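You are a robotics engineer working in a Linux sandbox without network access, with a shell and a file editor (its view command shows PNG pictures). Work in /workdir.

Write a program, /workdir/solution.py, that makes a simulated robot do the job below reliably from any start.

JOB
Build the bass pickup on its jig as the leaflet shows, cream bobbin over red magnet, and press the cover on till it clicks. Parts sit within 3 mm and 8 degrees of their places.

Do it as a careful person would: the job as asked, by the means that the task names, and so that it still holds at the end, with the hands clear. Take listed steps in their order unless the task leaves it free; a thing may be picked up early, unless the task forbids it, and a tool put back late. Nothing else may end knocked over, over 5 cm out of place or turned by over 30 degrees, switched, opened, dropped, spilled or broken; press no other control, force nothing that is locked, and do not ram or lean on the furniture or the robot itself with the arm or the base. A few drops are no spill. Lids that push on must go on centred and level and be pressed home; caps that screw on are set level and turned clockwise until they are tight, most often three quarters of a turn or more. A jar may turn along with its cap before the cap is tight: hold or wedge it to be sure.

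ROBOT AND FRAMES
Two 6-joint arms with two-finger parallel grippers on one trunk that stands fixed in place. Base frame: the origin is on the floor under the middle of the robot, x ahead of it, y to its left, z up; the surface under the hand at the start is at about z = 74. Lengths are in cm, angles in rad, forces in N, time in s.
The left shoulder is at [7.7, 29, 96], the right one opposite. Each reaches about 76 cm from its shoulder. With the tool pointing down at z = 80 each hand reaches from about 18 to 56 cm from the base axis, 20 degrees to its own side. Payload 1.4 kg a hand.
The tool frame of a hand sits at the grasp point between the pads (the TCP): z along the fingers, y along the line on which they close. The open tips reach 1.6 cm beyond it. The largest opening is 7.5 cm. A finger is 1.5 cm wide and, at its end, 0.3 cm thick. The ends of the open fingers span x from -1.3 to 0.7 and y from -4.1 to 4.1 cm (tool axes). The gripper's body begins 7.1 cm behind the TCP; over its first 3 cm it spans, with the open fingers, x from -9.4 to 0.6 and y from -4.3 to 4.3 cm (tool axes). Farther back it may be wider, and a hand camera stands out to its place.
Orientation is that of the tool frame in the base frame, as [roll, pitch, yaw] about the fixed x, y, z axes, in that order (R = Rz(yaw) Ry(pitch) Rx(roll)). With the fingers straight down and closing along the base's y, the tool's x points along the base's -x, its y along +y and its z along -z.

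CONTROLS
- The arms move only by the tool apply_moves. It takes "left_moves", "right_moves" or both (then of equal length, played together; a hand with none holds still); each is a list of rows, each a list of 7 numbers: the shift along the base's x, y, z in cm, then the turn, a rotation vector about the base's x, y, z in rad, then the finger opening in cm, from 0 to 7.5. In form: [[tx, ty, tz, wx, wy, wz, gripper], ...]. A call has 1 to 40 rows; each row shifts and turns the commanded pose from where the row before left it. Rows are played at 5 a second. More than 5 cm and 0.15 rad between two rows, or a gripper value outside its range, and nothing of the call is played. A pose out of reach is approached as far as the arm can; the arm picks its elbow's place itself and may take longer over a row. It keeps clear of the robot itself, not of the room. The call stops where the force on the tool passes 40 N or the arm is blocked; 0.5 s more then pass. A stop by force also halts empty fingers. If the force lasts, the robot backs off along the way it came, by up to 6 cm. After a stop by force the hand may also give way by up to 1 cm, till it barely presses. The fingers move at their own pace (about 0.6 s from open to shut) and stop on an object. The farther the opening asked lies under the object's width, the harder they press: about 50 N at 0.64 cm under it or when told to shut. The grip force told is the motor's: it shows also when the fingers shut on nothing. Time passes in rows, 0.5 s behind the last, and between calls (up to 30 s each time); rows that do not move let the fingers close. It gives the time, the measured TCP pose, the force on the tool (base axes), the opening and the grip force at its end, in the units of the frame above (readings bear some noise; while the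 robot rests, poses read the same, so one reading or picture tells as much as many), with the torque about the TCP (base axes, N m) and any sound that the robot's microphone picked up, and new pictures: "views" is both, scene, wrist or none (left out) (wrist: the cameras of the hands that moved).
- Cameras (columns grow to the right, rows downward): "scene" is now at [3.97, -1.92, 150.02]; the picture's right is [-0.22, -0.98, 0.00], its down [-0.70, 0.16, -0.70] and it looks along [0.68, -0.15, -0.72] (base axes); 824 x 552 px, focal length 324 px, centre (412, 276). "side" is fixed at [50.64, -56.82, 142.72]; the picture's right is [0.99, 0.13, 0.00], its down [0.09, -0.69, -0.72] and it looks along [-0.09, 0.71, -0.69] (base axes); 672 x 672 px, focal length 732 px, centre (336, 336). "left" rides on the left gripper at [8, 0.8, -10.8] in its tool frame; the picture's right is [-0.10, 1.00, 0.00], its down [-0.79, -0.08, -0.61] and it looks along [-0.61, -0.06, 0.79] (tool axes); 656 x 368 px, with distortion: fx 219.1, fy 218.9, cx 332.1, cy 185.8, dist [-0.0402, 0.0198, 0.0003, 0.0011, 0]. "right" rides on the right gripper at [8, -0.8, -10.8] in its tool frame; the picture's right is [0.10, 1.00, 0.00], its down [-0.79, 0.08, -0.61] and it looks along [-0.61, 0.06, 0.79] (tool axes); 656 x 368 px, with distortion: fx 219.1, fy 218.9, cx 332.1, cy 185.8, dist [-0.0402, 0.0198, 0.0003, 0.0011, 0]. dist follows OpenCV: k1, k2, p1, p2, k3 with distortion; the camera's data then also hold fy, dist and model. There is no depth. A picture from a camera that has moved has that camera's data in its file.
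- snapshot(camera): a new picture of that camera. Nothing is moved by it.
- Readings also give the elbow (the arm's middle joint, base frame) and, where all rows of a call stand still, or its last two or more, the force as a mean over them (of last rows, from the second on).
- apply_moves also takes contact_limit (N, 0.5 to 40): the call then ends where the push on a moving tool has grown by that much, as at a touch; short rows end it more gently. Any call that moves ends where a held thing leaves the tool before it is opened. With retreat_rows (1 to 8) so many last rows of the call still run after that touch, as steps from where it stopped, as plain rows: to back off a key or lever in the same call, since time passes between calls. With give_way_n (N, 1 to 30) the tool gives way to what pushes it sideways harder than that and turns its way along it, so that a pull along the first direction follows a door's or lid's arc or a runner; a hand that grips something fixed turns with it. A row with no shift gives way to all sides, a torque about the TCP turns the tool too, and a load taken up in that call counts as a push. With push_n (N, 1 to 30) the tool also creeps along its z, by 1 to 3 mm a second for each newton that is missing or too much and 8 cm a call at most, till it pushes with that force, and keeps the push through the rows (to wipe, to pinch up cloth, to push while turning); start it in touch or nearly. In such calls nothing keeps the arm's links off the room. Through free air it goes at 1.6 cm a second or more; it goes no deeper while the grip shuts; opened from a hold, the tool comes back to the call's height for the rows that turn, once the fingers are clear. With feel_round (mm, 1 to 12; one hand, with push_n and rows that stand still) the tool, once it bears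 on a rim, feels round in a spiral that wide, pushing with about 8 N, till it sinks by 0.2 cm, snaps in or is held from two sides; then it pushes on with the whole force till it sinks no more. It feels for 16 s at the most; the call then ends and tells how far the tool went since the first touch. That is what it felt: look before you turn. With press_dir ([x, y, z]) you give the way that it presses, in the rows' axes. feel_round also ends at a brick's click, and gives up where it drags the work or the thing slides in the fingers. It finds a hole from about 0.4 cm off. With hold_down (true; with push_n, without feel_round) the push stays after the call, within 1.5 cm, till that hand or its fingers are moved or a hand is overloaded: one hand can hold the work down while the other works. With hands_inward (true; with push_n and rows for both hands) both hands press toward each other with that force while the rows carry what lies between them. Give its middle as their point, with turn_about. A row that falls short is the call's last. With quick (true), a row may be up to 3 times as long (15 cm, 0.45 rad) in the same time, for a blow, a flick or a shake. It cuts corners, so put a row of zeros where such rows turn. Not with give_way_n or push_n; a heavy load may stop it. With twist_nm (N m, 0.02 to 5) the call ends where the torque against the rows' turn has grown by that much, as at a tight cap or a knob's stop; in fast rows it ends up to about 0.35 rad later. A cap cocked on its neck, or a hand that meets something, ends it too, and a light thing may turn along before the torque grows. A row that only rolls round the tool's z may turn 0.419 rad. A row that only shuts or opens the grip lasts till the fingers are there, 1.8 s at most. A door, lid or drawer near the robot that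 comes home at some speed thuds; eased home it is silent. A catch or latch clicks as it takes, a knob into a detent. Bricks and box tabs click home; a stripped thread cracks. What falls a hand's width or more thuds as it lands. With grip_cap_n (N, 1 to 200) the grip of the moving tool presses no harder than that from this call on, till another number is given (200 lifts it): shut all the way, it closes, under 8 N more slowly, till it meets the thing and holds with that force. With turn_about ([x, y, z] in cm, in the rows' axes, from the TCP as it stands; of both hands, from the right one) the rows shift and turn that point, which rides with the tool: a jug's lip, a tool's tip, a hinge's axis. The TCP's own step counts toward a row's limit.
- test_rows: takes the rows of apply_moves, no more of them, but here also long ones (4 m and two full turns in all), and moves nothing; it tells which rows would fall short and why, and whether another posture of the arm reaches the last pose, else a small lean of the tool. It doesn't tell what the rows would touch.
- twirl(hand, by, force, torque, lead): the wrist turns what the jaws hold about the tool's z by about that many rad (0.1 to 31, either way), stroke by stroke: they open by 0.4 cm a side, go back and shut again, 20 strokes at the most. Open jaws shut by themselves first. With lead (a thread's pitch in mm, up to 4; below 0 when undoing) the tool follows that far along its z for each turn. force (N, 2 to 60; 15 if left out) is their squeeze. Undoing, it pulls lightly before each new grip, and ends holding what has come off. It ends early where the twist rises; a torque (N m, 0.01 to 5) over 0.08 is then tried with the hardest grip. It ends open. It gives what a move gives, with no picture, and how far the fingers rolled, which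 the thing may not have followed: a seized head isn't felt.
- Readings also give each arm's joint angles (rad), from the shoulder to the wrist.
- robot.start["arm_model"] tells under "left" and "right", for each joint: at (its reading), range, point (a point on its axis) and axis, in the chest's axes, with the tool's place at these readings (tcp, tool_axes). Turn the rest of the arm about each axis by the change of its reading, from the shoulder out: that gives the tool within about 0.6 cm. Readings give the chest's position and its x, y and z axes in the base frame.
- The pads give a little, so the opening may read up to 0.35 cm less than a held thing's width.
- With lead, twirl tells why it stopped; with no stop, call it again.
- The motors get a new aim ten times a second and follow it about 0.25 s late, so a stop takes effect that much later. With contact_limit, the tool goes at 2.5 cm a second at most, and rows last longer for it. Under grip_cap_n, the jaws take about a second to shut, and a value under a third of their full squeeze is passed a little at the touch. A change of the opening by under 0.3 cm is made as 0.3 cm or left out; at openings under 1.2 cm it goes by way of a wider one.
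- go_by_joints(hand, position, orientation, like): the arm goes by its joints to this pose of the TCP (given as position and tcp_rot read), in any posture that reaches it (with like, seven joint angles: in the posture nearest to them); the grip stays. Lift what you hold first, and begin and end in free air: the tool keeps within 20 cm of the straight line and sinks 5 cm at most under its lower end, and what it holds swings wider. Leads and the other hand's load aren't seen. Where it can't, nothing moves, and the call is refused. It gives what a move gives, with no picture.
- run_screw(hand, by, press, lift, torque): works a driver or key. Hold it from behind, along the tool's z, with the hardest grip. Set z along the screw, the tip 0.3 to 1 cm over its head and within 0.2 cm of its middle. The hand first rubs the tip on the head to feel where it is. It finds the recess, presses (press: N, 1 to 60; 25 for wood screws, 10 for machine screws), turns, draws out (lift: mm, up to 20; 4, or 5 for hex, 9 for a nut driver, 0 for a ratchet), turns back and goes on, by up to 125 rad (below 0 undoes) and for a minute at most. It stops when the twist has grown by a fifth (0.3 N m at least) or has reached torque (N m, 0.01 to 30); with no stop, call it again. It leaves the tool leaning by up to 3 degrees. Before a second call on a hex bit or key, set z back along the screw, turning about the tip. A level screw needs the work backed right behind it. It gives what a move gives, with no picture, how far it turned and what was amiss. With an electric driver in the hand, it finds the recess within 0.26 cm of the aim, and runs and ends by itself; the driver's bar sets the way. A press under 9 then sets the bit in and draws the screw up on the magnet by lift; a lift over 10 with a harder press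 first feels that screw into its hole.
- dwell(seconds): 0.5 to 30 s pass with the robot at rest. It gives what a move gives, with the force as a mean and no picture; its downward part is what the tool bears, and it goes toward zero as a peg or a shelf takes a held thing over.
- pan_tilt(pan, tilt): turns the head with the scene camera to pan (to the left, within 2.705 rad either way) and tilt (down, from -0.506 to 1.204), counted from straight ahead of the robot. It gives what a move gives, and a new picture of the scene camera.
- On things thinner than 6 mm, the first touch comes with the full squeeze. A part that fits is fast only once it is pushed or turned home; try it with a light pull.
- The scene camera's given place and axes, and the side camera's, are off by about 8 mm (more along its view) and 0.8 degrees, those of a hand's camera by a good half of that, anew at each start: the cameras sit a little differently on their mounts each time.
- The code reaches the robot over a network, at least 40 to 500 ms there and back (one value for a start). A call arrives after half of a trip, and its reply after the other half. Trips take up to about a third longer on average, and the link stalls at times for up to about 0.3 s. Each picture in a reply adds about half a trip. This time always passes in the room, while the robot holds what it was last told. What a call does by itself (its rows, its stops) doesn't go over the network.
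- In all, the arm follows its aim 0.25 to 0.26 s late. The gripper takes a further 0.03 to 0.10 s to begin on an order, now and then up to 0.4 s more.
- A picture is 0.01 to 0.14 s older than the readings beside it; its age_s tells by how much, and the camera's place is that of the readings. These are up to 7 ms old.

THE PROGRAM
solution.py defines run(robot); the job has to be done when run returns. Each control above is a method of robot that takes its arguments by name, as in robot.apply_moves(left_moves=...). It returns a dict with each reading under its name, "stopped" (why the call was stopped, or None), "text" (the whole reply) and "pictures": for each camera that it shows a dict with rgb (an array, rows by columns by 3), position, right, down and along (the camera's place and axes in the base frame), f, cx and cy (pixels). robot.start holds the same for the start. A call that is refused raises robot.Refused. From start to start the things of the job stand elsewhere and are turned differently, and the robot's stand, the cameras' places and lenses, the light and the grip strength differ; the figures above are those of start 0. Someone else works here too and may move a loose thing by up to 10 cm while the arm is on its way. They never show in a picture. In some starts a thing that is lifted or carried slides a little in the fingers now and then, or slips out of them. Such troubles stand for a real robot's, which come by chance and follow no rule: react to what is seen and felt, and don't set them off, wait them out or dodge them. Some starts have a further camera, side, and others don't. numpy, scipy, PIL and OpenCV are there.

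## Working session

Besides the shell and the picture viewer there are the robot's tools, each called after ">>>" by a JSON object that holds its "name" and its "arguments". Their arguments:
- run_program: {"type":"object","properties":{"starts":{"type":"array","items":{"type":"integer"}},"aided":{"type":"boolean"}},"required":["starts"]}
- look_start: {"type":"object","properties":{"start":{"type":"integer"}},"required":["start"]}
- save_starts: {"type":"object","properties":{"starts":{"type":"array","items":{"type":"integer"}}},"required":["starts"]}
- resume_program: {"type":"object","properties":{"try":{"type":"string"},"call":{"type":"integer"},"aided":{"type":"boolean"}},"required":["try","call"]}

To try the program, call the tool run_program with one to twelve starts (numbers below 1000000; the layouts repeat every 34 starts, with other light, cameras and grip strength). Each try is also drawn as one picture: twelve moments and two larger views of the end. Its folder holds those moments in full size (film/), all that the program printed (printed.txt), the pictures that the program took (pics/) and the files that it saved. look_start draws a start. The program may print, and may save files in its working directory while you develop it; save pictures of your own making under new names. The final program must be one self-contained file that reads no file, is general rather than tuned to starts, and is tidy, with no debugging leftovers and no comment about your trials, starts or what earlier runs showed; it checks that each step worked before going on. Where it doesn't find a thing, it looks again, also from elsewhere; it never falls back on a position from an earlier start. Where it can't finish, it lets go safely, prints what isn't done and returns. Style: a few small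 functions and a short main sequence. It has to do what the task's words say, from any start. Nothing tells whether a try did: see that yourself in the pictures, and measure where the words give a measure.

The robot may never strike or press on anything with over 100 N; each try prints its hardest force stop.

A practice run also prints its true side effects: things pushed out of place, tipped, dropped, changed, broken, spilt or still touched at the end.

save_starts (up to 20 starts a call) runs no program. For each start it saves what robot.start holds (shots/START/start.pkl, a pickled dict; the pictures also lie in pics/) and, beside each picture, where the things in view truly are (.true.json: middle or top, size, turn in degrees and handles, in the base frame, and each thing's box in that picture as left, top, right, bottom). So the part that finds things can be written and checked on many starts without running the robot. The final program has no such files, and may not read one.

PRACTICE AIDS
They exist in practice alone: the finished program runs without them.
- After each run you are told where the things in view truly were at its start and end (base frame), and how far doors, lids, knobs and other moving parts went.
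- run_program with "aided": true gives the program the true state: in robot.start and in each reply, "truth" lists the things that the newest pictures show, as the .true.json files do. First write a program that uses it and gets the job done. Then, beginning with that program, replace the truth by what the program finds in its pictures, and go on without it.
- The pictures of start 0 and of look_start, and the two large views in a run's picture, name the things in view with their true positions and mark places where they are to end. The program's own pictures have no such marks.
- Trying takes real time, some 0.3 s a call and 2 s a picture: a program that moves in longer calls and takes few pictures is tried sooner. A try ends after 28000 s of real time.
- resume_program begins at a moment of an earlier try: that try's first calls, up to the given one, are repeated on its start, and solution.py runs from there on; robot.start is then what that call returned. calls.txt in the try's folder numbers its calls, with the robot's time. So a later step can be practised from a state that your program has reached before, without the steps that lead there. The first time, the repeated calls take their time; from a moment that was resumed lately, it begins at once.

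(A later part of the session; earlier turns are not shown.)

```bash
cd /workdir && cat mk.sh && wc -l src/*.py && cat src/e_work.py
```

```text
#!/bin/sh
cd /workdir; cat src/*.py dev/hook.py "$@" > solution.py; python3 -m py_compile solution.py
  196 src/a_geom.py
  247 src/b_vision.py
  213 src/c_arm.py
  354 src/d_job.py
  384 src/e_work.py
 1394 total


# ---------------------------------------------------------------- planning

GRIP_DEPTH = dict(plate=0.55, magnet=0.42, bobbin=0.42, pole=0.55, cover=0.4)
# Heights over the seat: where a part hovers clear of all, where its landing aims, and below which it is in.
LANDING = dict(plate=(1.25, 0.65, 0.7), magnet=(1.55, 0.1, 0.22), bobbin=(1.15, 0.5, 0.63),
               pole=(1.6, 0.8, 0.7), cover=(2.6, 1.3, 1.4))
ON_TOP = dict(pole=1.22, bobbin=0.76)  # the height over its seat of a part that has missed its hole or studs
# A part that lands beside its place slides away from the shoulder under the push, so it lands this much short.
SHORT = dict(plate=0.04, magnet=0.0, bobbin=0.06, pole=0.16, cover=0.12)
DEPTHS = (0, 0, 0.1, -0.1, 0, 0.2, -0.2, 0.1, -0.1)  # landings spread along the line of sight, where it is least sure


def is_toppled(part, T):
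    return part.kind == "pole" and tilt(T) > 45


def span(part, grasp):
    """The opening at which the fingers go over the part."""
    width = np.ptp(apply(inv(grasp), part.hull)[:, 1])
    return 6.0 if part.kind == "cover" else min(width, part.size[1] + 1) + 1


def grasps(part, T, askew):
    """Poses of the tool in the frame of a part at pose T, each with its cost, the best first."""
    roll, size = upright(part, T)
    height = size[2] / 2 - GRIP_DEPTH[part.kind]
    if part.kind == "cover":  # too far off to be spanned from the side: the fingertips go into two opposite holes
        return [(abs(lean - 39) / 10, pose((0, 0, height)) @ attitude(turn + diagonal, lean) @ pose(-CORNER))
                for lean, diagonal, turn in product((38, 43, 33, 48, 28), (-20.6, 20.6), (90, -90))]
    holds = [(0, 0, 0)]  # along the part, skew and cant
    if is_toppled(part, T):  # only a hold near its end lets it be stood up
        height, holds = -0.27, [(-0.4, 0, 0)] + [(0, skew, 0) for skew in range(-42, 43, 14)]
    elif part.kind != "pole":
        holds = list(product((0, 0.6, -0.6, 1.2, -1.2, 1.8, -1.8), [0], [0]))
        if askew:
            slants = [*product([0], (0, 12, -12, 24, -24)), *product((20, -20), (12, -12))]
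            holds = [(along, *slant) for along in (0, 0.6, -0.6, 1.2, -1.2, 1.8, -1.8, 2.6, -2.6) for slant in slants]
    elif askew:
        holds = [(0, skew, 0) for skew in range(-75, 91, 15)]
    options = [(abs(lean - 32) / 12 + abs(along) + abs(skew) / (25 if part.kind == "pole" else 6) + abs(cant) / 4,
                roll @ spin(2, turn) @ pose((along, 0, height)) @ spin(0, cant) @ attitude(skew, lean) @ pose(-CORNER))
               for turn, lean, (along, skew, cant) in product((0, 180), [*range(-10, 50, 5), 42.5], holds)]
    return sorted(options, key=first)


def set_down_effort(bench, hand, part, tool, room=0.8):
    """How awkward it is to set the part down with the tool there; infinite if the fingertips would land first."""
    tips_clear = apply(tool, TIPS)[:, 2].min() > TABLE + 0.12 * (part.kind == "pole")
    return bench.effort(hand, tool, part, room) if tips_clear else np.inf


def choose(bench, part, T, goals, askew=False):
    """The cost, the hand and the grasp of the best way to carry the part from pose T to one of the goals."""
    best, touched = (np.inf, None, None), [part] + [part.base] * (part.kind != "pole")
    for (cost, grasp), hand in product(grasps(part, T, askew), bench.hands):
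        tool, cost = T @ grasp, cost + 0.3 * (hand.side == "left")
        if cost > best[0]:
            continue
        room = bench.room(np.maximum(apply(tool, finger_points(span(part, grasp))), (-99, -99, TABLE + 0.2)), *touched)
        cost += 0.7 * sum(norm(gap(tool, missed) * (1, 1, 1, 5, 5, 5)) < 1 for missed in part.missed)
        cost += 0 if room > 0.1 else 40 - 60 * room if room > -0.3 else np.inf
        if cost < best[0]:
            cost += 0.5 * bench.effort(hand, tool, part)
        if cost < best[0]:
            cost += min(extra + set_down_effort(bench, hand, part, goal @ grasp) for extra, goal in goals)
            best = min(best, (cost, hand, grasp), key=first)
    return best


def spare_places(bench, part):
    """Two free places on the table where the right hand can take the part, if possible even when it leans far."""
    margin = frame_points(part.size[0] + 2, part.size[1] + 4, 0.1)
    steps = sorted(product(range(11, 26, 2), range(-10, 10, 2)), key=lambda step: np.hypot(step[0] - 15, step[1] - 1))
    spots = [bench.jig.pose @ level(y, x, part.size[2] / 2 - 1, heading(part.offset)) for x, y in steps]
    tools = [[spin(2, turn) @ attitude(0, lean) @ pose(-CORNER) for turn in (0, 180)] for lean in (43, 37, 30)]
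    free = (T for pair, T in product(tools, spots) if bench.room(apply(raised(T, 0.3), margin), part) > 0.25
            and min(bench.effort(bench.hands[1], T @ tool, part, 1.2) for tool in pair) < 1)
    return list(islice(free, 2))


def spare_poses(part, places):
    """Ways to set the part down there, each with its cost.

    A magnet on its edge goes down aslant, to fall flat. A toppled pole is stood up, or else laid ready for that.
    """
    T, lies = part.holder.pose @ part.pose if part.holder else part.pose, [(0, np.eye(4))]
    if part.kind == "magnet" and (part.holder.opening < 0.85 if part.holder else tilt(T) > 45):
        lies = [(0, pose((0, 0, 0.4)) @ spin(0, roll)) for roll in (48, -48, 132, -132)]
    elif is_toppled(part, T):
        lies = [(0, level(0, 0, 0.07, yaw) @ spin(1, pitch) @ spin(0, flip))
                for yaw, pitch, flip in product((85, 100), (10, -10), (0, 180))]
        lies += [(6, level(0, 0, -0.42, yaw) @ spin(1, 90)) for yaw in (-30, 60)]
    return [(cost, place @ spin(2, turn) @ lie) for place, turn, (cost, lie) in product(places, (0, 180), lies)]


def plan(bench, part):
    """A hand, a grasp, and whether they bring the part to its seat or only to a spare place.

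    A magnet always goes by way of a spare place, where a hand sees it and the jig together.
    """
    seats, cost = [(0, T) for T in part.seats()], np.inf
    if tilt(part.pose) < 45 and (part.taken or part.kind != "magnet"):
        cost, hand, grasp = choose(bench, part, part.pose, seats)
    places = spare_places(bench, part) if cost > 2.5 else []
    if places:
        askew = part.kind in ("magnet", "pole") or tilt(part.pose) > 8
        there, *way = choose(bench, part, part.pose, spare_poses(part, places), askew)
        if 1.5 + 0.3 * there + min(choose(bench, part, places[0], seats)[0], 30) < cost:
            return *way, False
    if cost == np.inf:
        raise Mishap("no grasp reaches it")
    return hand, grasp, True


# ---------------------------------------------------------------- handling

FRESH = doubt(0.08, 0.05, 0.08, 1.0, 0.6, 1.0)  # how a part may sit in the fingers: just taken, or held
SNUG = doubt(0.02, 0.02, 0.02, 0.3, 0.3, 0.3)


def is_seated(part, strict):
    """Strictly, a magnet must lie well between its ribs; the cover is seated here before it is pressed."""
    step, corners = part.misfit()
    if strict and part.kind == "magnet" and abs(corners[:, 1]).max() > 0.135:
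        return False
    is_down = abs(corners[:, 2].max()) < (0.5 if part.kind == "cover" else 0.2)
    return is_down and norm(step[:2]) < 0.26 and norm(step[3:]) < 0.09


def is_stuck(part):
    """Whether a part that isn't seated stands so near over its place that a light push may do."""
    return part.kind != "magnet" and tilt(part.pose) < 15 and norm(part.misfit()[0][:2]) < 0.26


def check_grip(bench, hand, part, cov=SNUG):
    """Measure how the part sits between the fingers."""
    if hand.opening < part.size[1:].min() * 0.5:
        raise Mishap("it is not in the hand")
    usual, before, sights = part.match, part.pose, [bench.sight(hand, part)]
    plain, down = part.kind != "pole", np.r_[hand.pose[2, :3], 0, 0, 0]
    slid = doubt(0.03 + 0.3 * plain, 0.04, 0.03 + 0.3 * plain, 0.7, 4, 0.7) + 0.2 ** 2 * np.outer(down, down)
    measure(part, sights, (before, cov, 0), (before, slid, 0.12))
    if plain and part.match < 0.7 * usual:
        steps = RNG.multivariate_normal(np.zeros(6), np.diag([0.6, 0, 0.6, 0, 0.2, 0]) ** 2, 14)
        measure(part, sights, (part.pose, cov, 0), *[(nudge(before, step), slid, 0.15) for step in steps])


def squared(part, T):
    """Shutting fingers bring a part at pose T midway between them, and turn it till it lies flat on their pads."""
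    axis = max(np.r_[T[:3, :3].T, -T[:3, :3].T], key=lambda v: v[1])
    turn = unit(np.cross(axis, (0, 1, 0))) * np.arccos(min(axis[1], 1)) * (part.kind != "cover")
    T = pose(CORNER, turn) @ pose(-CORNER) @ T
    return pose((0, -T[1, 3], 0)) @ T


def pick(bench, part):
    """Take the part. True if the grasp is one that reaches its seat."""
    hand, grasp, direct = plan(bench, part)
    part.missed.append(part.pose @ grasp)
    bench.call(hand)
    bench.travel(hand, raised(part.pose @ grasp, 3.5), grip=span(part, grasp), look=True)
    if not bench.look(hand, part, doubt(0.2, 0.2, 0.08, 0.4, 0.4, 1.5)):
        raise Mishap("it is not where it was seen")
    hand.ease(raised(part.pose @ grasp, GRIP_DEPTH[part.kind] + 0.8 + 0.2 * is_toppled(part, part.pose)), 0.4)
    if not bench.look(hand, part, doubt(0.12, 0.12, 0.06, 0.3, 0.3, 1)):
        raise Mishap("it is not where it was seen")
    hand.ease(part.pose @ grasp, 0.11, lift=0.8)
    part.pose, part.holder, part.taken = squared(part, inv(hand.pose) @ part.pose), hand, True
    hand.hold(4, grip=0)
    hand.rise(2.2, look=True)
    check_grip(bench, hand, part, FRESH)
    part.missed.pop()
    return direct


def release(hand, part):
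    """Take the strain off the arm, open the fingers a little and draw them up."""
    part.pose, part.holder = hand.pose @ part.pose, None
    hand.relax()
    hand.hold(2, grip=hand.opening + (0.65 if part.kind == "pole" else 0.9))
    hand.rise(2.5)


def put_aside(bench, hand, part):
    """Set the part down on the table, level if the hand can."""
    pitches = [(abs(pitch) / 2, abs(np.radians(pitch)) * part.size[0] / 2, spin(1, pitch))
               for pitch in (0, 8, -8, 20, -20, 35, -35)]
    tools = [(cost + extra, raised(T, height) @ turn @ inv(part.pose))
             for (cost, T), (extra, height, turn) in product(spare_poses(part, spare_places(bench, part)), pitches)]
    ways = [(cost - tilt(tool) / 30 + set_down_effort(bench, hand, part, tool, 0.4), tool) for cost, tool in tools]
    cost, tool = min(ways, key=first, default=(np.inf, None))
    if cost == np.inf:
        raise Mishap("there is no place to set it down")
    bench.travel(hand, raised(tool, 3), look=True)
    bench.orient(hand)
    hand.settle(raised(tool, 1.5))
    hand.ease(raised(tool, 0.8), 0.3)
    hand.sink(min(hand.pose[2, 3] - tool[2, 3] - 0.1, 0.8), 1.5)
    release(hand, part)


def hover(bench, hand, part, aim, aside):
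    """Settle over the part's seat till the picture shows it that far aside. False if it never does."""
    for tolerance in (0.06, 0.07, 0.09, 0.12, 0.2):
        hand.settle(aim(LANDING[part.kind][0], aside), look=True)
        check_grip(bench, hand, part)
        if hand.view.oriented and norm(part.misfit()[0][:2] - aside) < tolerance:
            return True
    return False


def has_slipped_in(part):
    """Whether the part, still in the fingers, has gone down into its place."""
    step, corners = part.misfit()
    between_ribs = part.kind != "magnet" or abs(corners[:, 1]).max() < 0.1
    return corners[:, 2].max() < LANDING[part.kind][2] and norm(step[:2]) < 0.5 and between_ribs


def better_lead(hand, part, lead):
    """How far aside to hover after a landing that has missed."""
    step = part.misfit()[0]
    if part.kind == "magnet":
        return np.clip(lead - 0.5 * step[:2], -0.2, 0.2)
    if abs(step[2] / ON_TOP.get(part.kind, np.inf) - 1) < 0.2:  # its known height tells how far it is from the camera
        ray = hand.pose[:3, :3] @ (part.pose - hand.eye)[:3, 3]
        return 0.8 * (step[2] - ON_TOP[part.kind]) * ray[:2] / ray[2] - SHORT[part.kind] * hand.outward()
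    return lead


def insert(bench, hand, part):
    """Land the part on its place again and again, till it slips in. False if it never does."""
    side = np.argmin([bench.effort(hand, T @ inv(part.pose), part, 0.4) for T in part.seats()])

    def aim(height, aside=(0, 0)):
        return pose((*aside, height)) @ part.seats()[side] @ inv(part.pose)

    def well_held():
        too_deep = part.kind == "magnet" and apply(inv(part.pose), CORNER)[2] < -0.25
        return bench.effort(hand, aim(0), part, 0.4) < 7 and not too_deep

    if not well_held():
        return False
    high, low, _ = LANDING[part.kind]
    bench.travel(hand, aim(high + 1.5), look=True)
    check_grip(bench, hand, part)
    hand.settle(aim(high + 0.6))
    lead = -SHORT[part.kind] * hand.outward()
    sweep = unit((hand.pose @ hand.eye)[:2, 2]) * (part.kind not in ("magnet", "pole"))
    for attempt, depth in enumerate(DEPTHS):
        if not well_held():
            break
        if hover(bench, hand, part, aim, lead + depth * sweep + RNG.normal(0, min(0.03 * attempt, 0.06), 2)):
            hand.sink(max(part.misfit()[0][2] - low, 0.2), 2, look=True)
            if bench.orient(hand):
                if has_slipped_in(part):
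                    return True
                lead = better_lead(hand, part, lead)
    hand.rise(2)
    return False


def press(bench, part, force, along=0.0):
    """Push on the part's top with the shut fingertips, harder and harder, up to that force or till it clicks."""
    top = part.pose @ pose((along, 0, part.size[2] / 2 + 0.1))
    hands = sorted(bench.hands, key=lambda hand: hand.pose[2, 3])
    tools = ((hand, top @ attitude(yaw, lean) @ pose(-CORNER))
             for hand, lean, yaw in product(hands, range(20, 50, 4), (90, -90)))
    hand, tool = next((way for way in tools if bench.effort(*way, part) < 0.7), (None, None))
    if hand is None:
        raise Mishap("it can't be reached to be pressed")
    bench.call(hand)
    bench.travel(hand, raised(tool, 2.5), grip=0, look=True)
    bench.orient(hand)
    hand.ease(raised(tool, 0.8), 0.15)
    hand.clicked = False
    hand.sink(0.8, 2)
    for pushed in range(2, force, 2):  # the arm is stiffer against a slanting push, and stops if it trails by 15 cm
        hand.play([hand.command + hand.strain(2, 0.45 * (pushed >= 10))] * 2)
        if hand.clicked or hand.lead() > 13.5:
            break
    hand.relax()
    hand.rise(2.5)


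def fasten(part):
    """From now on the part is a landmark."""
    seat = part.seats()[0]
    yaw = heading(seat) + (heading(part.pose) - heading(seat) + 90) % 180 - 90
    part.pose, part.fixed = level(*part.pose[:2, 3], seat[2, 3], yaw), True


def get_clear(bench, part):
    """After a mishap: note if the part has left the hand, and lift the hands."""
    hand = part.holder
    if hand and hand.opening < 0.3:
        part.pose, part.holder = level(*hand.pose[:2, 3], TABLE + part.size[2] / 2, 0), None
    for hand in bench.hands:
        if hand.pose[2, 3] < TABLE + 8:
            hand.rise(3)


def install(bench, part):
    """Bring the part to its seat, in as many tries as it takes."""
    trouble = pressed = direct = False
    for attempt in range(16):
        try:
            if trouble:
                get_clear(bench, part)
            trouble = False
            if not part.holder:
                bench.locate(part)
                if is_seated(part, attempt < 5):
                    return fasten(part)
                pressed = not pressed and is_stuck(part)
                if pressed:
                    press(bench, part, 6)
                    continue
                direct = pick(bench, part)
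            if direct and insert(bench, part.holder, part):
                release(part.holder, part)
            else:
                put_aside(bench, part.holder, part)
        except Mishap as mishap:
            print(f"{part.label}: {mishap}; trying again")
            trouble = True
    raise Mishap(f"the {part.label} does not go into its place")


def prepare(bench):
    """Find the things with the head, from another angle if need be, and calibrate both hands on the jig."""
    left, right = bench.hands
    for pan in (0, 0.3, -0.3):
        with suppress(Mishap):
            view = bench.overview(pan)
            bench.find_fixtures(view)
            bench.find_parts(view)
            if min(bench.jig.match, bench.tray.match) > 0.25 and bench.calibrate(right) and bench.measure_tray(right):
                if bench.calibrate(left):
                    return
    raise Mishap("the jig and the tray can't be made out")


def snap_home(bench, cover):
    """Press the cover on till it clicks: in the middle, else toward its ends."""
    for along in (0, 2, -2, 0):
        try:
            press(bench, cover, 30, along)
        except Mishap as mishap:
            print(f"pressing the cover: {mishap}")
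            get_clear(bench, cover)
        if any(hand.clicked for hand in bench.hands):
            return
        cover.fixed = False
        install(bench, cover)
    raise Mishap("the cover is on, but no click was heard")


def withdraw(bench):
    """Set down whatever is still held, and take the hands away."""
    for part in bench.parts:
        with suppress(Mishap):
            if part.holder:
                get_clear(bench, part)
            if part.holder:
                put_aside(bench, part.holder, part)
    for hand in bench.hands:
        with suppress(Mishap):
            bench.park(hand)


def run(robot):
    bench = Bench(robot)
    try:
        prepare(bench)
        for part in bench.parts:
            install(bench, part)
        snap_home(bench, bench.cover)
        print("The pickup is built and its cover has clicked.")
    except Exception as trouble:  # whatever it is, the hands must let go and get clear
        missing = [part.label for part in bench.parts if not part.fixed]
        print(f"Not done: {trouble}. Not in place:", ", ".join(missing) or "nothing")
    withdraw(bench)
```

```bash
cd /workdir && cat src/c_arm.py src/d_job.py
```

```text
# -------------------------------------------------------------------- arms

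JOINTS = [0, 1, 3, 4, 5, 6]
FRICTION = np.array([4.5, 18, 16, 16, 8, 8]) * 1e-3  # how far each joint trails its command
BACKLASH = np.array([2.5, 1.6, 1.2, 2.0, 4.5, 2.0]) * 1e-3
MOST_SAG = np.array([8, 35, 50, 50, 15, 8]) * 1e-3
EASY = np.array([0.1, 0.1, 0.5, 0.22, 0.1, 0.1])  # how far the joints had best keep from their limits
BENT = 0.4  # the least angle of the elbow, as a stretched arm can't be steered
STIFFNESS = np.array([80, 80, 80, 10, 10, 10.0])  # N m per rad
CORNER = np.array([0.55, 0, 1.63])  # the fingertips' corner on the camera's side
TIPS = np.array([CORNER, CORNER * (-1, 1, 1)])


class Mishap(Exception):
    """A step did not go as planned."""


def attitude(yaw, lean):
    """Fingers down, the camera behind them as seen along yaw, the tips leant away from it."""
    return spin(2, yaw) @ spin(1, 180 - lean)


class Hand:
    """An arm whose pose is the true one, as far as its camera has shown the readings' errors."""

    def __init__(self, robot, side):
        self.robot, self.side, self.sign = robot, side, 1 if side == "left" else -1
        model, chest = robot.start["arm_model"][side], np.array(robot.start["chest position"])
        self.q = self.zero = np.array(model["at"])[JOINTS]
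        self.ends = (np.array(model["range"])[JOINTS] + (0.02, -0.02)).T
        self.ends[0, 2] = BENT
        self.limits = self.ends + np.outer((1, -1), [0.08, 0.08, 0.11, 0.05, 0.08, 0.03])
        self.points, self.axes = np.array(model["point"])[JOINTS] + chest, unit(np.array(model["axis"])[JOINTS])
        self.tool = pose(model["tcp"] + chest, Rotation.from_matrix(np.array(model["tool_axes"]).T).as_matrix())
        self.bias = np.zeros(9)  # six joint offsets and a shift of the base
        self.bias_cov = np.diag([0.025, 0.006, 0.008, 0.035, 0.03, 0.04, 1.5, 1.3, 0.3]) ** 2
        self.sag, self.way, self.grip, self.clicked = np.zeros(6), np.zeros(6), 7.5, False
        self.barred = []  # joint angles that the robot would not go to
        self.read(robot.start)
        self.command = self.q
        self.eye = inv(self.reading) @ self.view.pose

    def chain(self, q):
        """The tool's pose at these joint angles, and its Jacobian."""
        T, points, axes = np.eye(4), [], []
        for point, axis, angle in zip(self.points, self.axes, q - self.zero):
            points.append(apply(T, point))
            axes.append(T[:3, :3] @ axis)
            turn = cv2.Rodrigues(axis * angle)[0]
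            T = T @ pose(point - turn @ point, turn)
        T = T @ self.tool
        return T, np.c_[np.cross(axes, T[:3, 3] - points), axes].T

    def solve(self, target, q, limits=(-9, 9)):
        """Joint angles as near to the target as the limits allow, and the miss that is left."""
        scale = np.array([1, 1, 1, 12, 12, 12])
        for _ in range(25):
            T, J = self.chain(q)
            miss, J = gap(T, target) * scale, J * scale[:, None]
            if norm(miss) < 1e-3:
                break
            pull = J.T @ miss
            J = J * ~((q <= limits[0]) & (pull < 0) | (q >= limits[1]) & (pull > 0))
            step = np.linalg.solve(J.T @ J + np.eye(6), J.T @ miss)
            q = np.clip(q + step / max(1, abs(step).max() / 0.4), *limits)
        return q, norm(miss)

    def joints(self, target, q=None):
        """The joint readings at which the tool truly is at the target, and the miss."""
        q = np.array([0, 0.9, 1.1, 0.8, 1.57, 0]) if q is None else q
        q, miss = self.solve(pose(-self.bias[6:]) @ target, q + self.bias[:6], self.limits + self.bias[:6])
        return q - self.bias[:6], miss

    def effort(self, target):
        """How awkward the pose is: nought with all joints far from their limits, infinite out of reach."""
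        q, miss = self.joints(target)
        if miss > 0.03 or self.joints(raised(target, 2.5), q)[1] > 0.3:
            return np.inf
        slack = np.minimum(q - self.limits[0], self.limits[1] - q)
        return 12 * (np.maximum(1 - slack / EASY, 0) ** 2).sum() + 3 * sum(norm(q - bar) < 0.25 for bar in self.barred)

    def at(self, q):
        return pose(self.bias[6:]) @ self.chain(q + self.bias[:6])[0]

    def sees(self, thing):
        """From the frame in which the thing's pose is given to the camera's."""
        return inv(self.eye if thing.holder is self else self.pose @ self.eye)

    def bulk(self):
        return np.vstack([HAND_BULK, apply(self.eye, CAMERA_BULK)])

    def hulls(self):
        return [apply(inv(self.eye), hull) for hull in finger_hulls(self.opening) + [GRIPPER_BODY]]

    def read(self, reply):
        self.reply, self.opening = reply, reply[self.side + "_opening"]
        sounds = [text for text in reply["text"].split("\n") if text.startswith("heard")]
        self.clicked |= any("snap" in sound or "click" in sound for sound in sounds)
        shots = reply.get("pictures") or {}
        self.view = View(shots[self.side]) if self.side in shots else None
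        turn = Rotation.from_euler("xyz", reply[self.side + "_tcp_rot"]).as_matrix()
        self.reading = pose(reply[self.side + "_position"], turn)
        self.q = self.solve(self.reading, np.array(reply[self.side + "_joint angles"])[JOINTS])[0]
        self.predict()

    def predict(self):
        T, J = self.chain(self.q + self.bias[:6])
        self.pose, self.slopes = pose(self.bias[6:]) @ T, np.c_[J, np.eye(6)[:, :3]]
        self.cov = self.slopes @ self.bias_cov @ self.slopes.T

    def loosen(self, factor):
        self.bias_cov = self.bias_cov + np.diag(factor * np.r_[BACKLASH, 0.03, 0.03, 0.03]) ** 2
        self.predict()

    def learn(self, seen, cov):
        """Take in a measured pose of the tool."""
        gain = self.bias_cov @ self.slopes.T @ inv(self.cov)
        self.bias_cov = self.bias_cov - gain @ (self.cov - cov) @ gain.T
        for _ in range(2):
            self.bias = self.bias + gain @ gap(self.pose, seen)
            self.predict()

    def play(self, path, grip=None, look=False, **options):
        """Command these joint angles, one set a row."""
        self.grip = self.grip if grip is None else float(np.clip(grip, 0, 7.5))
        rows, before, path = [], self.chain(self.command)[0], np.clip(path, *self.ends)
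        for q in path:
            after = self.chain(q)[0]
            step = gap(before, after)
            count = int(max(norm(step[:3]) / 4.8, norm(step[3:]) / 0.145)) + 1
            rows += [[*map(float, step / count), self.grip]] * count
            before = after
        while rows:
            batch, rows = rows[:40], rows[40:]
            if look and not rows:
                options["views"] = "wrist"
            try:
                self.read(self.robot.apply_moves(**{self.side + "_moves": batch}, **options))
            except self.robot.Refused as refusal:
                raise Mishap(refusal) from None
            if self.reply["stopped"] or "out of reach" in self.reply["text"]:
                self.barred += [] if self.reply["stopped"] else [path[-1]]
                self.command = self.q
                raise Mishap(self.reply["stopped"] or "out of reach")
        self.command = path[-1]

    def hold(self, rows=1, **options):
        self.play([self.command] * rows, **options)

    def restate(self):
        """In free air, give the robot the commanded pose afresh, as the rows only tell its changes."""
        T = self.chain(self.command)[0]
        with suppress(self.robot.Refused):
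            self.read(self.robot.go_by_joints(hand=self.side, position=T[:3, 3].tolist(),
                                              orientation=Rotation.from_matrix(T[:3, :3]).as_euler("xyz").tolist(),
                                              like=self.reply[self.side + "_joint angles"]))

    def route(self, corners):
        """Rows of joint angles through these ones."""
        path = []
        for q, goal in zip(corners, corners[1:]):
            step = gap(self.at(q), self.at(goal))
            count = int(max(norm(step[:3]) / 3, norm(step[3:]) / 0.13, abs(goal - q).max() / 0.15)) + 1
            path += list(np.linspace(q, goal, count + 1)[1:])

    def rise(self, height, **options):
        """Straight up from where the tool is, all joints starting together."""
        back = self.joints(raised(self.pose, height), self.q)[0] - self.q
        start = self.q + self.sag + np.clip(back / abs(back).max() * 5, -1, 1) * FRICTION
        self.play([start + back * k for k in (0, 0.08, 0.2, 0.4, 0.7, 1, 1)], **options)

    def outward(self):
        """The level direction from the shoulder to the tool."""
        return unit(self.pose[:2, 3] - self.points[1, :2])

    def strain(self, force, slant=0.0):
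        """How far the joint commands must lead to push down with this force, and outward with a share of it."""
        return force * np.r_[slant * self.outward(), -1] @ self.chain(self.q)[1][:3] / 100 / STIFFNESS

    def lead(self):
        """How far the commanded place is ahead of the tool."""
        return norm(gap(self.reading, self.chain(self.command)[0])[:3])

    def settle(self, target, lift=1.2, **options):
        """Come down onto the target in free air, always the same way, so that the joints' friction repeats."""
        q = self.joints(target, self.q)[0]
        back = self.joints(raised(target, lift), q)[0] - q
        self.way = np.where((back < 0) & np.isin(range(6), (1, 2, 3)), -1, 1)
        aim, back = q + self.sag - self.way * FRICTION, back + 0.008 * self.way
        descent = [aim + back * 0.6 ** k for k in range(7)]
        self.play([aim + back + 2 * self.way * FRICTION] * 3 + descent + [aim] * 2, **options)
        self.sag = np.clip(self.sag + 0.8 * np.clip(q - self.q, -0.03, 0.03), -MOST_SAG, MOST_SAG)

    def ease(self, target, within, **options):
        """Settle on the target again and again, till the tool is about that near to it."""
        for tolerance in within * np.array([1, 1, 1.2, 1.5, 2, 3]):
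            self.settle(target, **options)
            if norm(gap(target, self.pose)[:3] * (0.6, 0.6, 1)) < tolerance:
                return
        raise Mishap("the hand does not get where it should")

    def sink(self, depth, force, **options):
        """After settling, go on straight down by that much, and then push with that force."""
        down = self.joints(raised(self.pose, -depth), self.q)[0] - self.q
        path = [self.command + down * k for k in np.linspace(0, 1, 3 + int(3 * abs(depth)))[1:]]
        self.play(path + [path[-1] + self.strain(force) * k for k in (0, 0.3, 0.6, 1, 1)], **options)

    def relax(self):
        """After sinking, stop pushing but stay there."""
        self.play(np.linspace(self.command, self.q + self.sag - self.way * FRICTION, 4)[1:])


# ------------------------------------------------------------------- bench

AHEAD = np.array([46, 3, TABLE])
DECK = block(40, 80, 60, 92.5, x=-1.5)  # the robot's own, from which it keeps the hands
# Where the right hand stands to see all round the jig: its place from the jig, its yaw and its lean.
SURVEY = [(-2, -12, 8, 90, 33), (-6, -8, 13, 30, 18), (-9, -4, 11, -30, 18)]


def distance(points, T, corners):
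    """How far the nearest point stays outside the box with these corners at pose T."""
    local = apply(inv(T), points)
    return np.maximum(corners.min(0) - local, local - corners.max(0)).max(1).min()


def in_line(camera, T, height):
    """The pose at that height which the camera sees in the same direction as T."""
    return pose((T[:3, 3] - camera) * (height - T[2, 3]) / (T[2, 3] - camera[2])) @ T


def upright(part, T):
    """The roll that brings the z of a part at pose T nearest to up, and its size in the rolled axes."""
    rolls = [spin(0, angle) for angle in (0, 90, 180, 270)] + [spin(1, 90), spin(1, -90)]
    roll = max(rolls, key=lambda turn: (T @ turn)[2, 2])
    return roll, abs(roll[:3, :3].T @ part.size)


def is_dark(hand, cover):
    """Whether the hand sees the cover's colour all over its top, since the bare pickup has much the same edges."""
    top = list(product(1.95 * np.arange(-2, 3), (-1.8, -1.1, 0, 1.1, 1.8), [cover.size[2] / 2]))
    pixels = hand.view.project(apply(hand.sees(cover) @ cover.pose, top))
    return (likeness(hand.view.tints(pixels[None]), "cover") > 0.1).mean() > 0.7


def find_amplifier(view):
    """The boxes that stand for the amplifier, placed by its red chassis; none if that isn't in view."""
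    grid, alike = colour_map(view, view.pose, "amplifier", AHEAD + 5 * UP, 45)
    red = cv2.morphologyEx(np.uint8((alike > 0.6) & (grid[..., 0] < 66)), cv2.MORPH_OPEN, np.ones((4, 4)))
    _, blobs, stats, _ = cv2.connectedComponentsWithStats(red)
    if len(stats) < 2 or stats[1:, 4].max() * CELL ** 2 <= 20:
        return []
    chassis = grid[blobs == 1 + stats[1:, 4].argmax()]
    end = chassis[abs(chassis[:, 1]).argmin(), 1]
    return [(pose((chassis[:, 0].max(), end + np.copysign(16, end), TABLE)), box) for box in BOXES["amplifier"]]


class Bench:
    """What is known of the things on the bench."""

    def __init__(self, robot):
        self.robot = robot
        self.hands = Hand(robot, "left"), Hand(robot, "right")
        self.jig, self.tray, self.rest = (Thing(name, name) for name in ("jig", "tray", "rest"))
        self.parts, self.amplifier, self.surveyed = [], [], None
        plate = self.add("plate", "plate", self.jig, 0, 0, 1.125)
        self.add("red", "magnet", plate, 0, 1.1, 0.425)
        self.add("blue", "magnet", plate, 0, -1.1, 0.425)
        cream = self.add("cream", "bobbin", plate, 0, 1.1, 1.325)
        black = self.add("black", "bobbin", plate, 0, -1.1, 1.325)
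        self.poles = [self.add("pole", "pole", bobbin, x, 0, 0.3, -65)
                      for bobbin, x in product((black, cream), POLE_X[::-1])]
        self.cover = self.add("cover", "cover", plate, 0, 0, 1.175)
        self.things = [self.jig, self.tray, self.rest] + self.parts
        self.jig.fixed = True

    def add(self, name, kind, base, x, y, z, yaw=0):
        part = Thing(name, kind)
        part.base, part.offset = base, level(x, y, z, yaw)
        self.parts.append(part)
        return part

    def room(self, points, *without):
        """How far these points stay from the table and all that stands on it."""
        boxes = [(t.pose, box) for t in self.things if not t.holder and t not in without for box in t.boxes]
        boxes += self.amplifier + [(pose(), DECK)]
        return min(points[:, 2].min() - TABLE, *(distance(points, *box) for box in boxes))

    def effort(self, hand, tool, part=None, room=0.8):
        """How awkward the pose is for the hand; infinite unless it keeps that room from all but the part."""
        return hand.effort(tool) if self.room(apply(tool, hand.bulk()), part) > room else np.inf

    def travel(self, hand, target, **options):
        """Go to the target by the lowest way that is clear."""
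        start, (goal, miss) = hand.command - hand.sag, hand.joints(target)
        if miss > 1.5:
            raise Mishap("the place is out of reach")
        loads = [apply(t.pose, frame_points(*t.size)) for t in self.parts if t.holder is hand]
        points = np.vstack([hand.bulk(), finger_points(hand.opening), *loads])
        ways, low = [], min(hand.pose[2, 3], target[2, 3])
        for height in low + np.array([0, 1.5, 3, 5, 8, 12, 17, 22]):
            tops = [hand.joints(raised(hand.at(q), max(height - hand.at(q)[2, 3], 0)), q)[0] for q in (start, goal)]
            clear = min(self.room(apply(hand.at(q), points)) for q in np.linspace(*tops, 30))
            ways.append((clear, hand.route([start, *tops] + [goal] * 4)))
            if clear > min(1.2 + 0.06 * norm(gap(hand.pose, target)[:3]), 3):
                break
        hand.play(max(ways, key=lambda way: way[0])[1] + hand.sag, **options)

    def park(self, *hands):
        """Out of the head camera's way, and high over everything."""
        for hand in hands:
            rest = pose((24, 34 * hand.sign, 102)) @ attitude(0, 0)
            if norm(hand.pose[:3, 3] - rest[:3, 3]) > 4:
                self.travel(hand, rest)
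                hand.restate()

    def call(self, hand):
        """Make way for this hand."""
        self.park(*(other for other in self.hands if other is not hand))

    def overview(self, pan=0.0, tilt=1.0):
        self.park(*self.hands)
        return View(self.robot.pan_tilt(pan=pan, tilt=tilt)["pictures"]["scene"])

    def find_fixtures(self, view):
        """The jig with its red side, the tray with its poles, the magnets' rest and the amplifier."""
        hulls = []
        for thing in self.jig, self.tray, self.rest:
            thing.pose, thing.match = find(view, view.pose, thing, AHEAD + thing.size[2] / 2 * UP, 28, hulls)
            hulls.append(apply(inv(view.pose) @ thing.pose, 1.15 * thing.hull))
        labels = [(x, y, 1) for y in (3.7, -3.7) for x in np.linspace(-1.5, 1.5, 9)]
        pixels = view.project(apply(inv(view.pose) @ self.jig.pose, labels))
        redness = view.tints(pixels.reshape(2, -1, 2))[..., 1].mean(1)
        self.jig.pose = self.jig.pose @ spin(2, 180 * (redness[1] > redness[0]))
        sockets = apply(self.tray.pose, list(product((5.4, 1.8, -1.8, -5.4), (1.9, -1.9), [0.925])))
        for pole, socket in zip(self.poles, sorted(sockets, key=lambda p: 2 * p[0] + p[1])):
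            pole.pose = level(*socket, heading(self.jig.pose @ pole.offset))
        self.amplifier = find_amplifier(view)

    def find_parts(self, view):
        boxes = [(t.pose, 1.1 * t.hull) for t in self.things if t.fixed and t.kind not in ("jig", "plate")]
        hulls = [apply(inv(view.pose) @ T, box) for T, box in boxes + self.amplifier]
        for part in self.parts:
            if not part.fixed and part.kind != "pole":
                rise = dict(plate=1.2, magnet=0.3).get(part.kind, 0) + part.size[2] / 2
                part.pose, part.match = find(view, view.pose, part, AHEAD + rise * UP, 28, hulls)

    def hulls(self, hand, without):
        """The hulls of the hand and of all things but one, in the hand camera's frame."""
        others = [self.jig, self.tray] if without.kind == "cover" else [t for t in self.things if t is not without]
        hulls = [apply(hand.sees(t) @ t.pose, t.hull) for t in others if t.holder in (None, hand)]
        if without.name == "blue" and without.holder:  # it can't be told from the blue tray behind it
            hulls.append(0.1 * apply(hand.sees(self.tray) @ self.tray.pose, self.tray.hull * (1.1, 1.2, 1.5)))
        return hand.hulls() + hulls

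    def landmarks(self, hand, things):
        """The hand's newest picture as a shot of those of the things that stand fast."""
        edges = [carried(t.pose, visible(t, hand.sees(t) @ t.pose, self.hulls(hand, t)))
                 for t in things if t.fixed and t.kind != "magnet"]
        return hand.view, np.vstack(edges), lambda T: inv(T @ hand.eye)

    def orient(self, hand):
        """Correct the hand's pose by the landmarks. False if the picture doesn't show them."""
        usual = hand.bias_cov
        for things, slack, enough in ((self.things, 1, 25), ((self.jig, self.tray), 5, 60)):
            hand.loosen(slack)
            found = fit([self.landmarks(hand, things)], hand.pose, hand.cov)
            hand.view.oriented = found.match > 0.45 and found.seen >= enough
            if hand.view.oriented:
                hand.learn(found.pose, found.cov)
                return True
        hand.bias_cov = usual
        hand.loosen(1)
        return False

    def orient_roughly(self, hand):
        """The same for a hand that may be some centimetres from where it is read."""
        shot, cov = self.landmarks(hand, self.things), doubt(0.6, 0.6, 0.8, 3, 3, 3)
        fits = [fit([shot], pose((x, y, 0)) @ hand.pose, cov) for x, y in product(np.linspace(-4.5, 4.5, 7), repeat=2)]
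        best = max(fits, key=lambda found: found.match * found.seen)
        if best.match > 0.6:
            hand.learn(best.pose, 9 * best.cov)
        return best.match > 0.6

    def sight(self, hand, thing):
        """The hand's view, the way from the thing's frame of reference to the camera's, and what may hide the thing."""
        if hand.view is None:
            hand.hold(look=True)
        if hand.view.oriented is None:
            self.orient(hand)
        return hand.view, hand.sees(thing), self.hulls(hand, thing)

    def look(self, hand, thing, cov):
        """Measure the thing in the hand's picture, about where it is taken to be."""
        sights, wide = [self.sight(hand, thing)], cov + doubt(0.4, 0.4, 0.1, 1, 1, 1)
        return (measure(thing, sights, (thing.pose, cov if hand.view.oriented else wide, 0))
                or thing.kind != "pole" and measure(thing, sights, (thing.pose, 3 * wide, 0)))

    def search(self, hand, thing, reach):
        """The thing's level pose by its colour in the hand's newest picture, or None."""
        camera = hand.pose @ hand.eye
        guess, score = find(hand.view, camera, thing, thing.pose[:3, 3], reach, hand.hulls())
        return guess @ spin(2, 180 * (guess[:3, 0] @ thing.pose[:3, 0] < 0)) if score > 0.25 else None

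    def viewpoint(self, hand, thing, aside=0):
        """The cost and the pose of the hand's best view of the thing from above, or from that far aside."""
        away = thing.pose[:3, 3] - hand.points[1]
        above = level(*thing.pose[:3, 3], np.degrees(np.arctan2(away[1], away[0])))
        best = (np.inf, None)
        for back, turn in product(range(12), (0, 25, -25, 50, -50, 75, -75)):
            cost = 0.5 * back + abs(turn) / 30
            if cost < best[0]:
                place = pose((-back, -aside * hand.sign, 8 + back / 2))
                tool = above @ spin(2, turn) @ place @ attitude(0, 12 + 2 * back)
                best = min(best, (cost + self.effort(hand, tool, room=2), tool), key=first)
        return best

    def look_from(self, hand, tool, thing):
        self.travel(hand, tool, grip=7.5)
        return self.sight(hand, thing)

    def near_sights(self, hand, part):
        """Call the hand; one that has just let go of the part has a close sight of it."""
        self.call(hand)
        near = part.taken and part.kind != "cover" and norm(hand.pose[:3, 3] - part.pose[:3, 3]) < 6
        return [self.sight(hand, part)] if near else []

    def is_free(self, part, T):
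        """Whether the part could be at this pose, without sticking in the jig or the cover."""
        foot = T[None, :3, 3] - (part.size[2] / 2 - 0.3) * UP
        return all(distance(foot, solid.pose, solid.hull) > 0 for solid in (self.jig, self.cover) if solid is not part)

    def guesses(self, part, camera):
        """Options for measuring a part that the camera sees in this direction: at any height, aslant, or seated."""
        seat = part.seats()[0]
        floors = [TABLE, TABLE + 1, TABLE + 2, seat[2, 3] + 0.2 - part.size[2] / 2]
        rolls = dict(magnet=(0, 90), bobbin=(0, 25, -25)).get(part.kind, [0])
        lies = [in_line(camera, part.pose, floor + part.size[2] / 2 + abs(roll) / 300) @ spin(0, roll)
                for floor, roll in product(floors, rolls)]
        options = [(T, doubt(0.4, 0.4, 0.3, 7, 7, 4), 0.05 * (5 < tilt(T) < 45)) for T in lies]
        options.append((lies[0], doubt(0.4, 0.4, 0.06, 0.2, 0.2, 4), -0.1))
        options = [option for option in options if self.is_free(part, option[0])]
        if part.taken and norm(lies[-1][:2, 3] - seat[:2, 3]) < 1.5:
            options.append((seat, doubt(0.1, 0.1, 0.03, 0.1, 0.1, 0.7), -0.1))
        return options

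    def spot(self, part):
        """Measure a part that may have been moved. False if it isn't about where it is taken to be."""
        hand = min(self.hands, key=lambda h: self.viewpoint(h, part)[0] + 2 * (h.pose[2, 3] > 98))
        cost, above = self.viewpoint(hand, part)
        if cost == np.inf:
            return False
        sights = self.near_sights(hand, part) + [self.look_from(hand, above, part)]
        guess, camera = self.search(hand, part, 11), (hand.pose @ hand.eye)[:3, 3]
        if guess is None:
            return False
        part.pose = guess
        cost, beside = self.viewpoint(hand, part, 10)
        if part.kind == "magnet" and len(sights) == 1 and cost < np.inf:
            sights.append(self.look_from(hand, beside, part))
            self.look(hand, self.rest, doubt(0.4, 0.4, 0, 0, 0, 3))
        options = self.guesses(part, camera)
        if not options or not measure(part, sights, *options):
            return False
        roll = upright(part, part.pose)[0]
        if 0.5 < tilt(part.pose @ roll) < 4:
            flat = level(*part.pose[:3, 3], heading(part.pose)) @ inv(roll)
            measure(part, sights, (flat, doubt(0.2, 0.2, 0.2, 0.2, 0.2, 2), 0))
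        return part is not self.cover or is_dark(hand, part)

    def survey(self, pole):
        """Sights of the jig and all round it."""
        hand = self.hands[1]
        sights = self.near_sights(hand, pole)
        self.surveyed = [self.look_from(hand, pose(self.jig.pose[:3, 3] + place) @ attitude(yaw, lean), pole)
                         for *place, yaw, lean in SURVEY]
        return self.surveyed + sights

    def surface(self):
        """A grid of the places about the jig at which a pole may come to lie."""
        grid = level_grid(np.r_[0.7 * self.jig.pose[:2, 3] + 0.3 * self.tray.pose[:2, 3], TABLE + 0.5], 22)
        for thing in self.things:
            if thing.fixed and thing.kind != "pole":
                over = (abs(apply(inv(thing.pose), grid)[..., :2]) < thing.size[:2] / 2).all(-1)
                grid[over, 2] = thing.pose[2, 3] + thing.size[2] / 2 + 0.5
        return grid

    def changes(self, grid, old, new):
        """How much the bench has changed at each point of the grid, but for the cover's place."""
        rim = block(*self.cover.size[:2] + 0.5, -1, 1)
        masked = [(view, frame, hulls + [0.8 * apply(frame @ self.cover.pose, rim)]) for view, frame, hulls in old]
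        return differences(grid, masked, new)

    def spot_pole(self, pole, sights):
        """Measure a pole: in a free hole or socket, or wherever the bench has changed since it stood in the tray."""
        (socket, old), grid, seat = pole.before, self.surface(), pole.seats()[0]
        change = self.changes(grid, old, sights)

        def away(T):
            return norm(grid[..., :2] - T[:2, 3], axis=-1)

        def odds(T):
            changed = change.flat[away(T).argmin()]
            return 2 * (0.12 - changed if T is socket else changed)

        nests = [p.seats()[0] for p in self.poles if not p.fixed] + [p.before[0] for p in self.poles if p.before]
        nests += [raised(seat, 0.4), raised(seat, 0.8)]
        options = [(T, doubt(0.06, 0.06, 0.1, 1, 1, 0), -odds(T) - 0.05) for T in nests if odds(T) > 0.05]
        enough = 0.3 if norm(pole.pose[:3, 3] - seat[:3, 3]) < 0.9 else 0.42  # less where it was let go in its hole
        if options and measure(pole, sights, *options) and pole.match > enough:
            return True
        change[away(socket) < 1.2] *= 0.5
        stand = spin(2, heading(seat))
        lies = [(raised(stand, 0.4), doubt(0.3, 0.3, 0.03, 0.1, 0.1, 0), 0),
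                (stand, doubt(0.3, 0.3, 0.2, 12, 12, 0), 0.08)]
        lies += [(spin(2, yaw) @ spin(1, 90), doubt(0.25, 0.25, 0.08, 3, 3, 8), 0) for yaw in range(0, 180, 20)]
        for _ in range(3):
            place = pose(grid.reshape(-1, 3)[change.argmax()])
            options += [(place @ T, cov, handicap - odds(place)) for T, cov, handicap in lies]
            change[away(place) < 0.8] = 0
        return measure(pole, sights, *options)

    def locate_pole(self, pole):
        """Note how the bench looks while the pole is in the tray; after that, find it. Any free hole may be its own."""
        if pole.before is None:
            pole.before = pole.pose, self.surveyed or self.survey(pole)
        elif not self.spot_pole(pole, self.survey(pole)):
            raise Mishap("it is nowhere to be seen")
        for other in self.poles:
            if not other.fixed and norm(other.seats()[0][:3, 3] - pole.pose[:3, 3]) < 0.4:
                pole.base, pole.offset, other.base, other.offset = other.base, other.offset, pole.base, pole.offset

    def locate(self, part):
        """Look for the part where it was last seen, then all over the bench, and on the jig."""
        if part.kind == "pole":
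            return self.locate_pole(part)
        if self.spot(part):
            return
        for pan in (0, 0.35, -0.35):
            self.find_parts(self.overview(pan))
            if self.spot(part):
                return
        part.pose = part.seats()[0]
        if not (part.taken and self.spot(part)):
            raise Mishap("it is nowhere to be seen")

    def calibrate(self, hand):
        """Find how the camera sits on the hand from the fingers, and the hand's errors from the jig."""
        self.call(hand)
        found, place = False, pose(self.jig.pose[:3, 3] + (-7, 7 * hand.sign, 12))
        for k, (yaw, lean) in enumerate([(-10, 15), (40, 10), (-70, 25)]):
            self.travel(hand, place @ attitude(yaw * hand.sign, lean), look=True)
            if k == 0:
                fingers = (hand.view, finger_edges(hand.opening), inv)
                hand.eye = fit([fingers], hand.eye, doubt(0.4, 0.4, 0.55, 0.4, 0.4, 0.4)).pose
            found = (found or self.orient_roughly(hand)) and (self.orient(hand) or found)
        return found

    def measure_tray(self, hand):
        before = self.tray.pose
        self.tray.fixed = self.look(hand, self.tray, doubt(0.5, 0.5, 0, 0, 0, 3))
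        for pole in self.poles:
            pole.pose = self.tray.pose @ inv(before) @ pole.pose
        return self.tray.fixed
```

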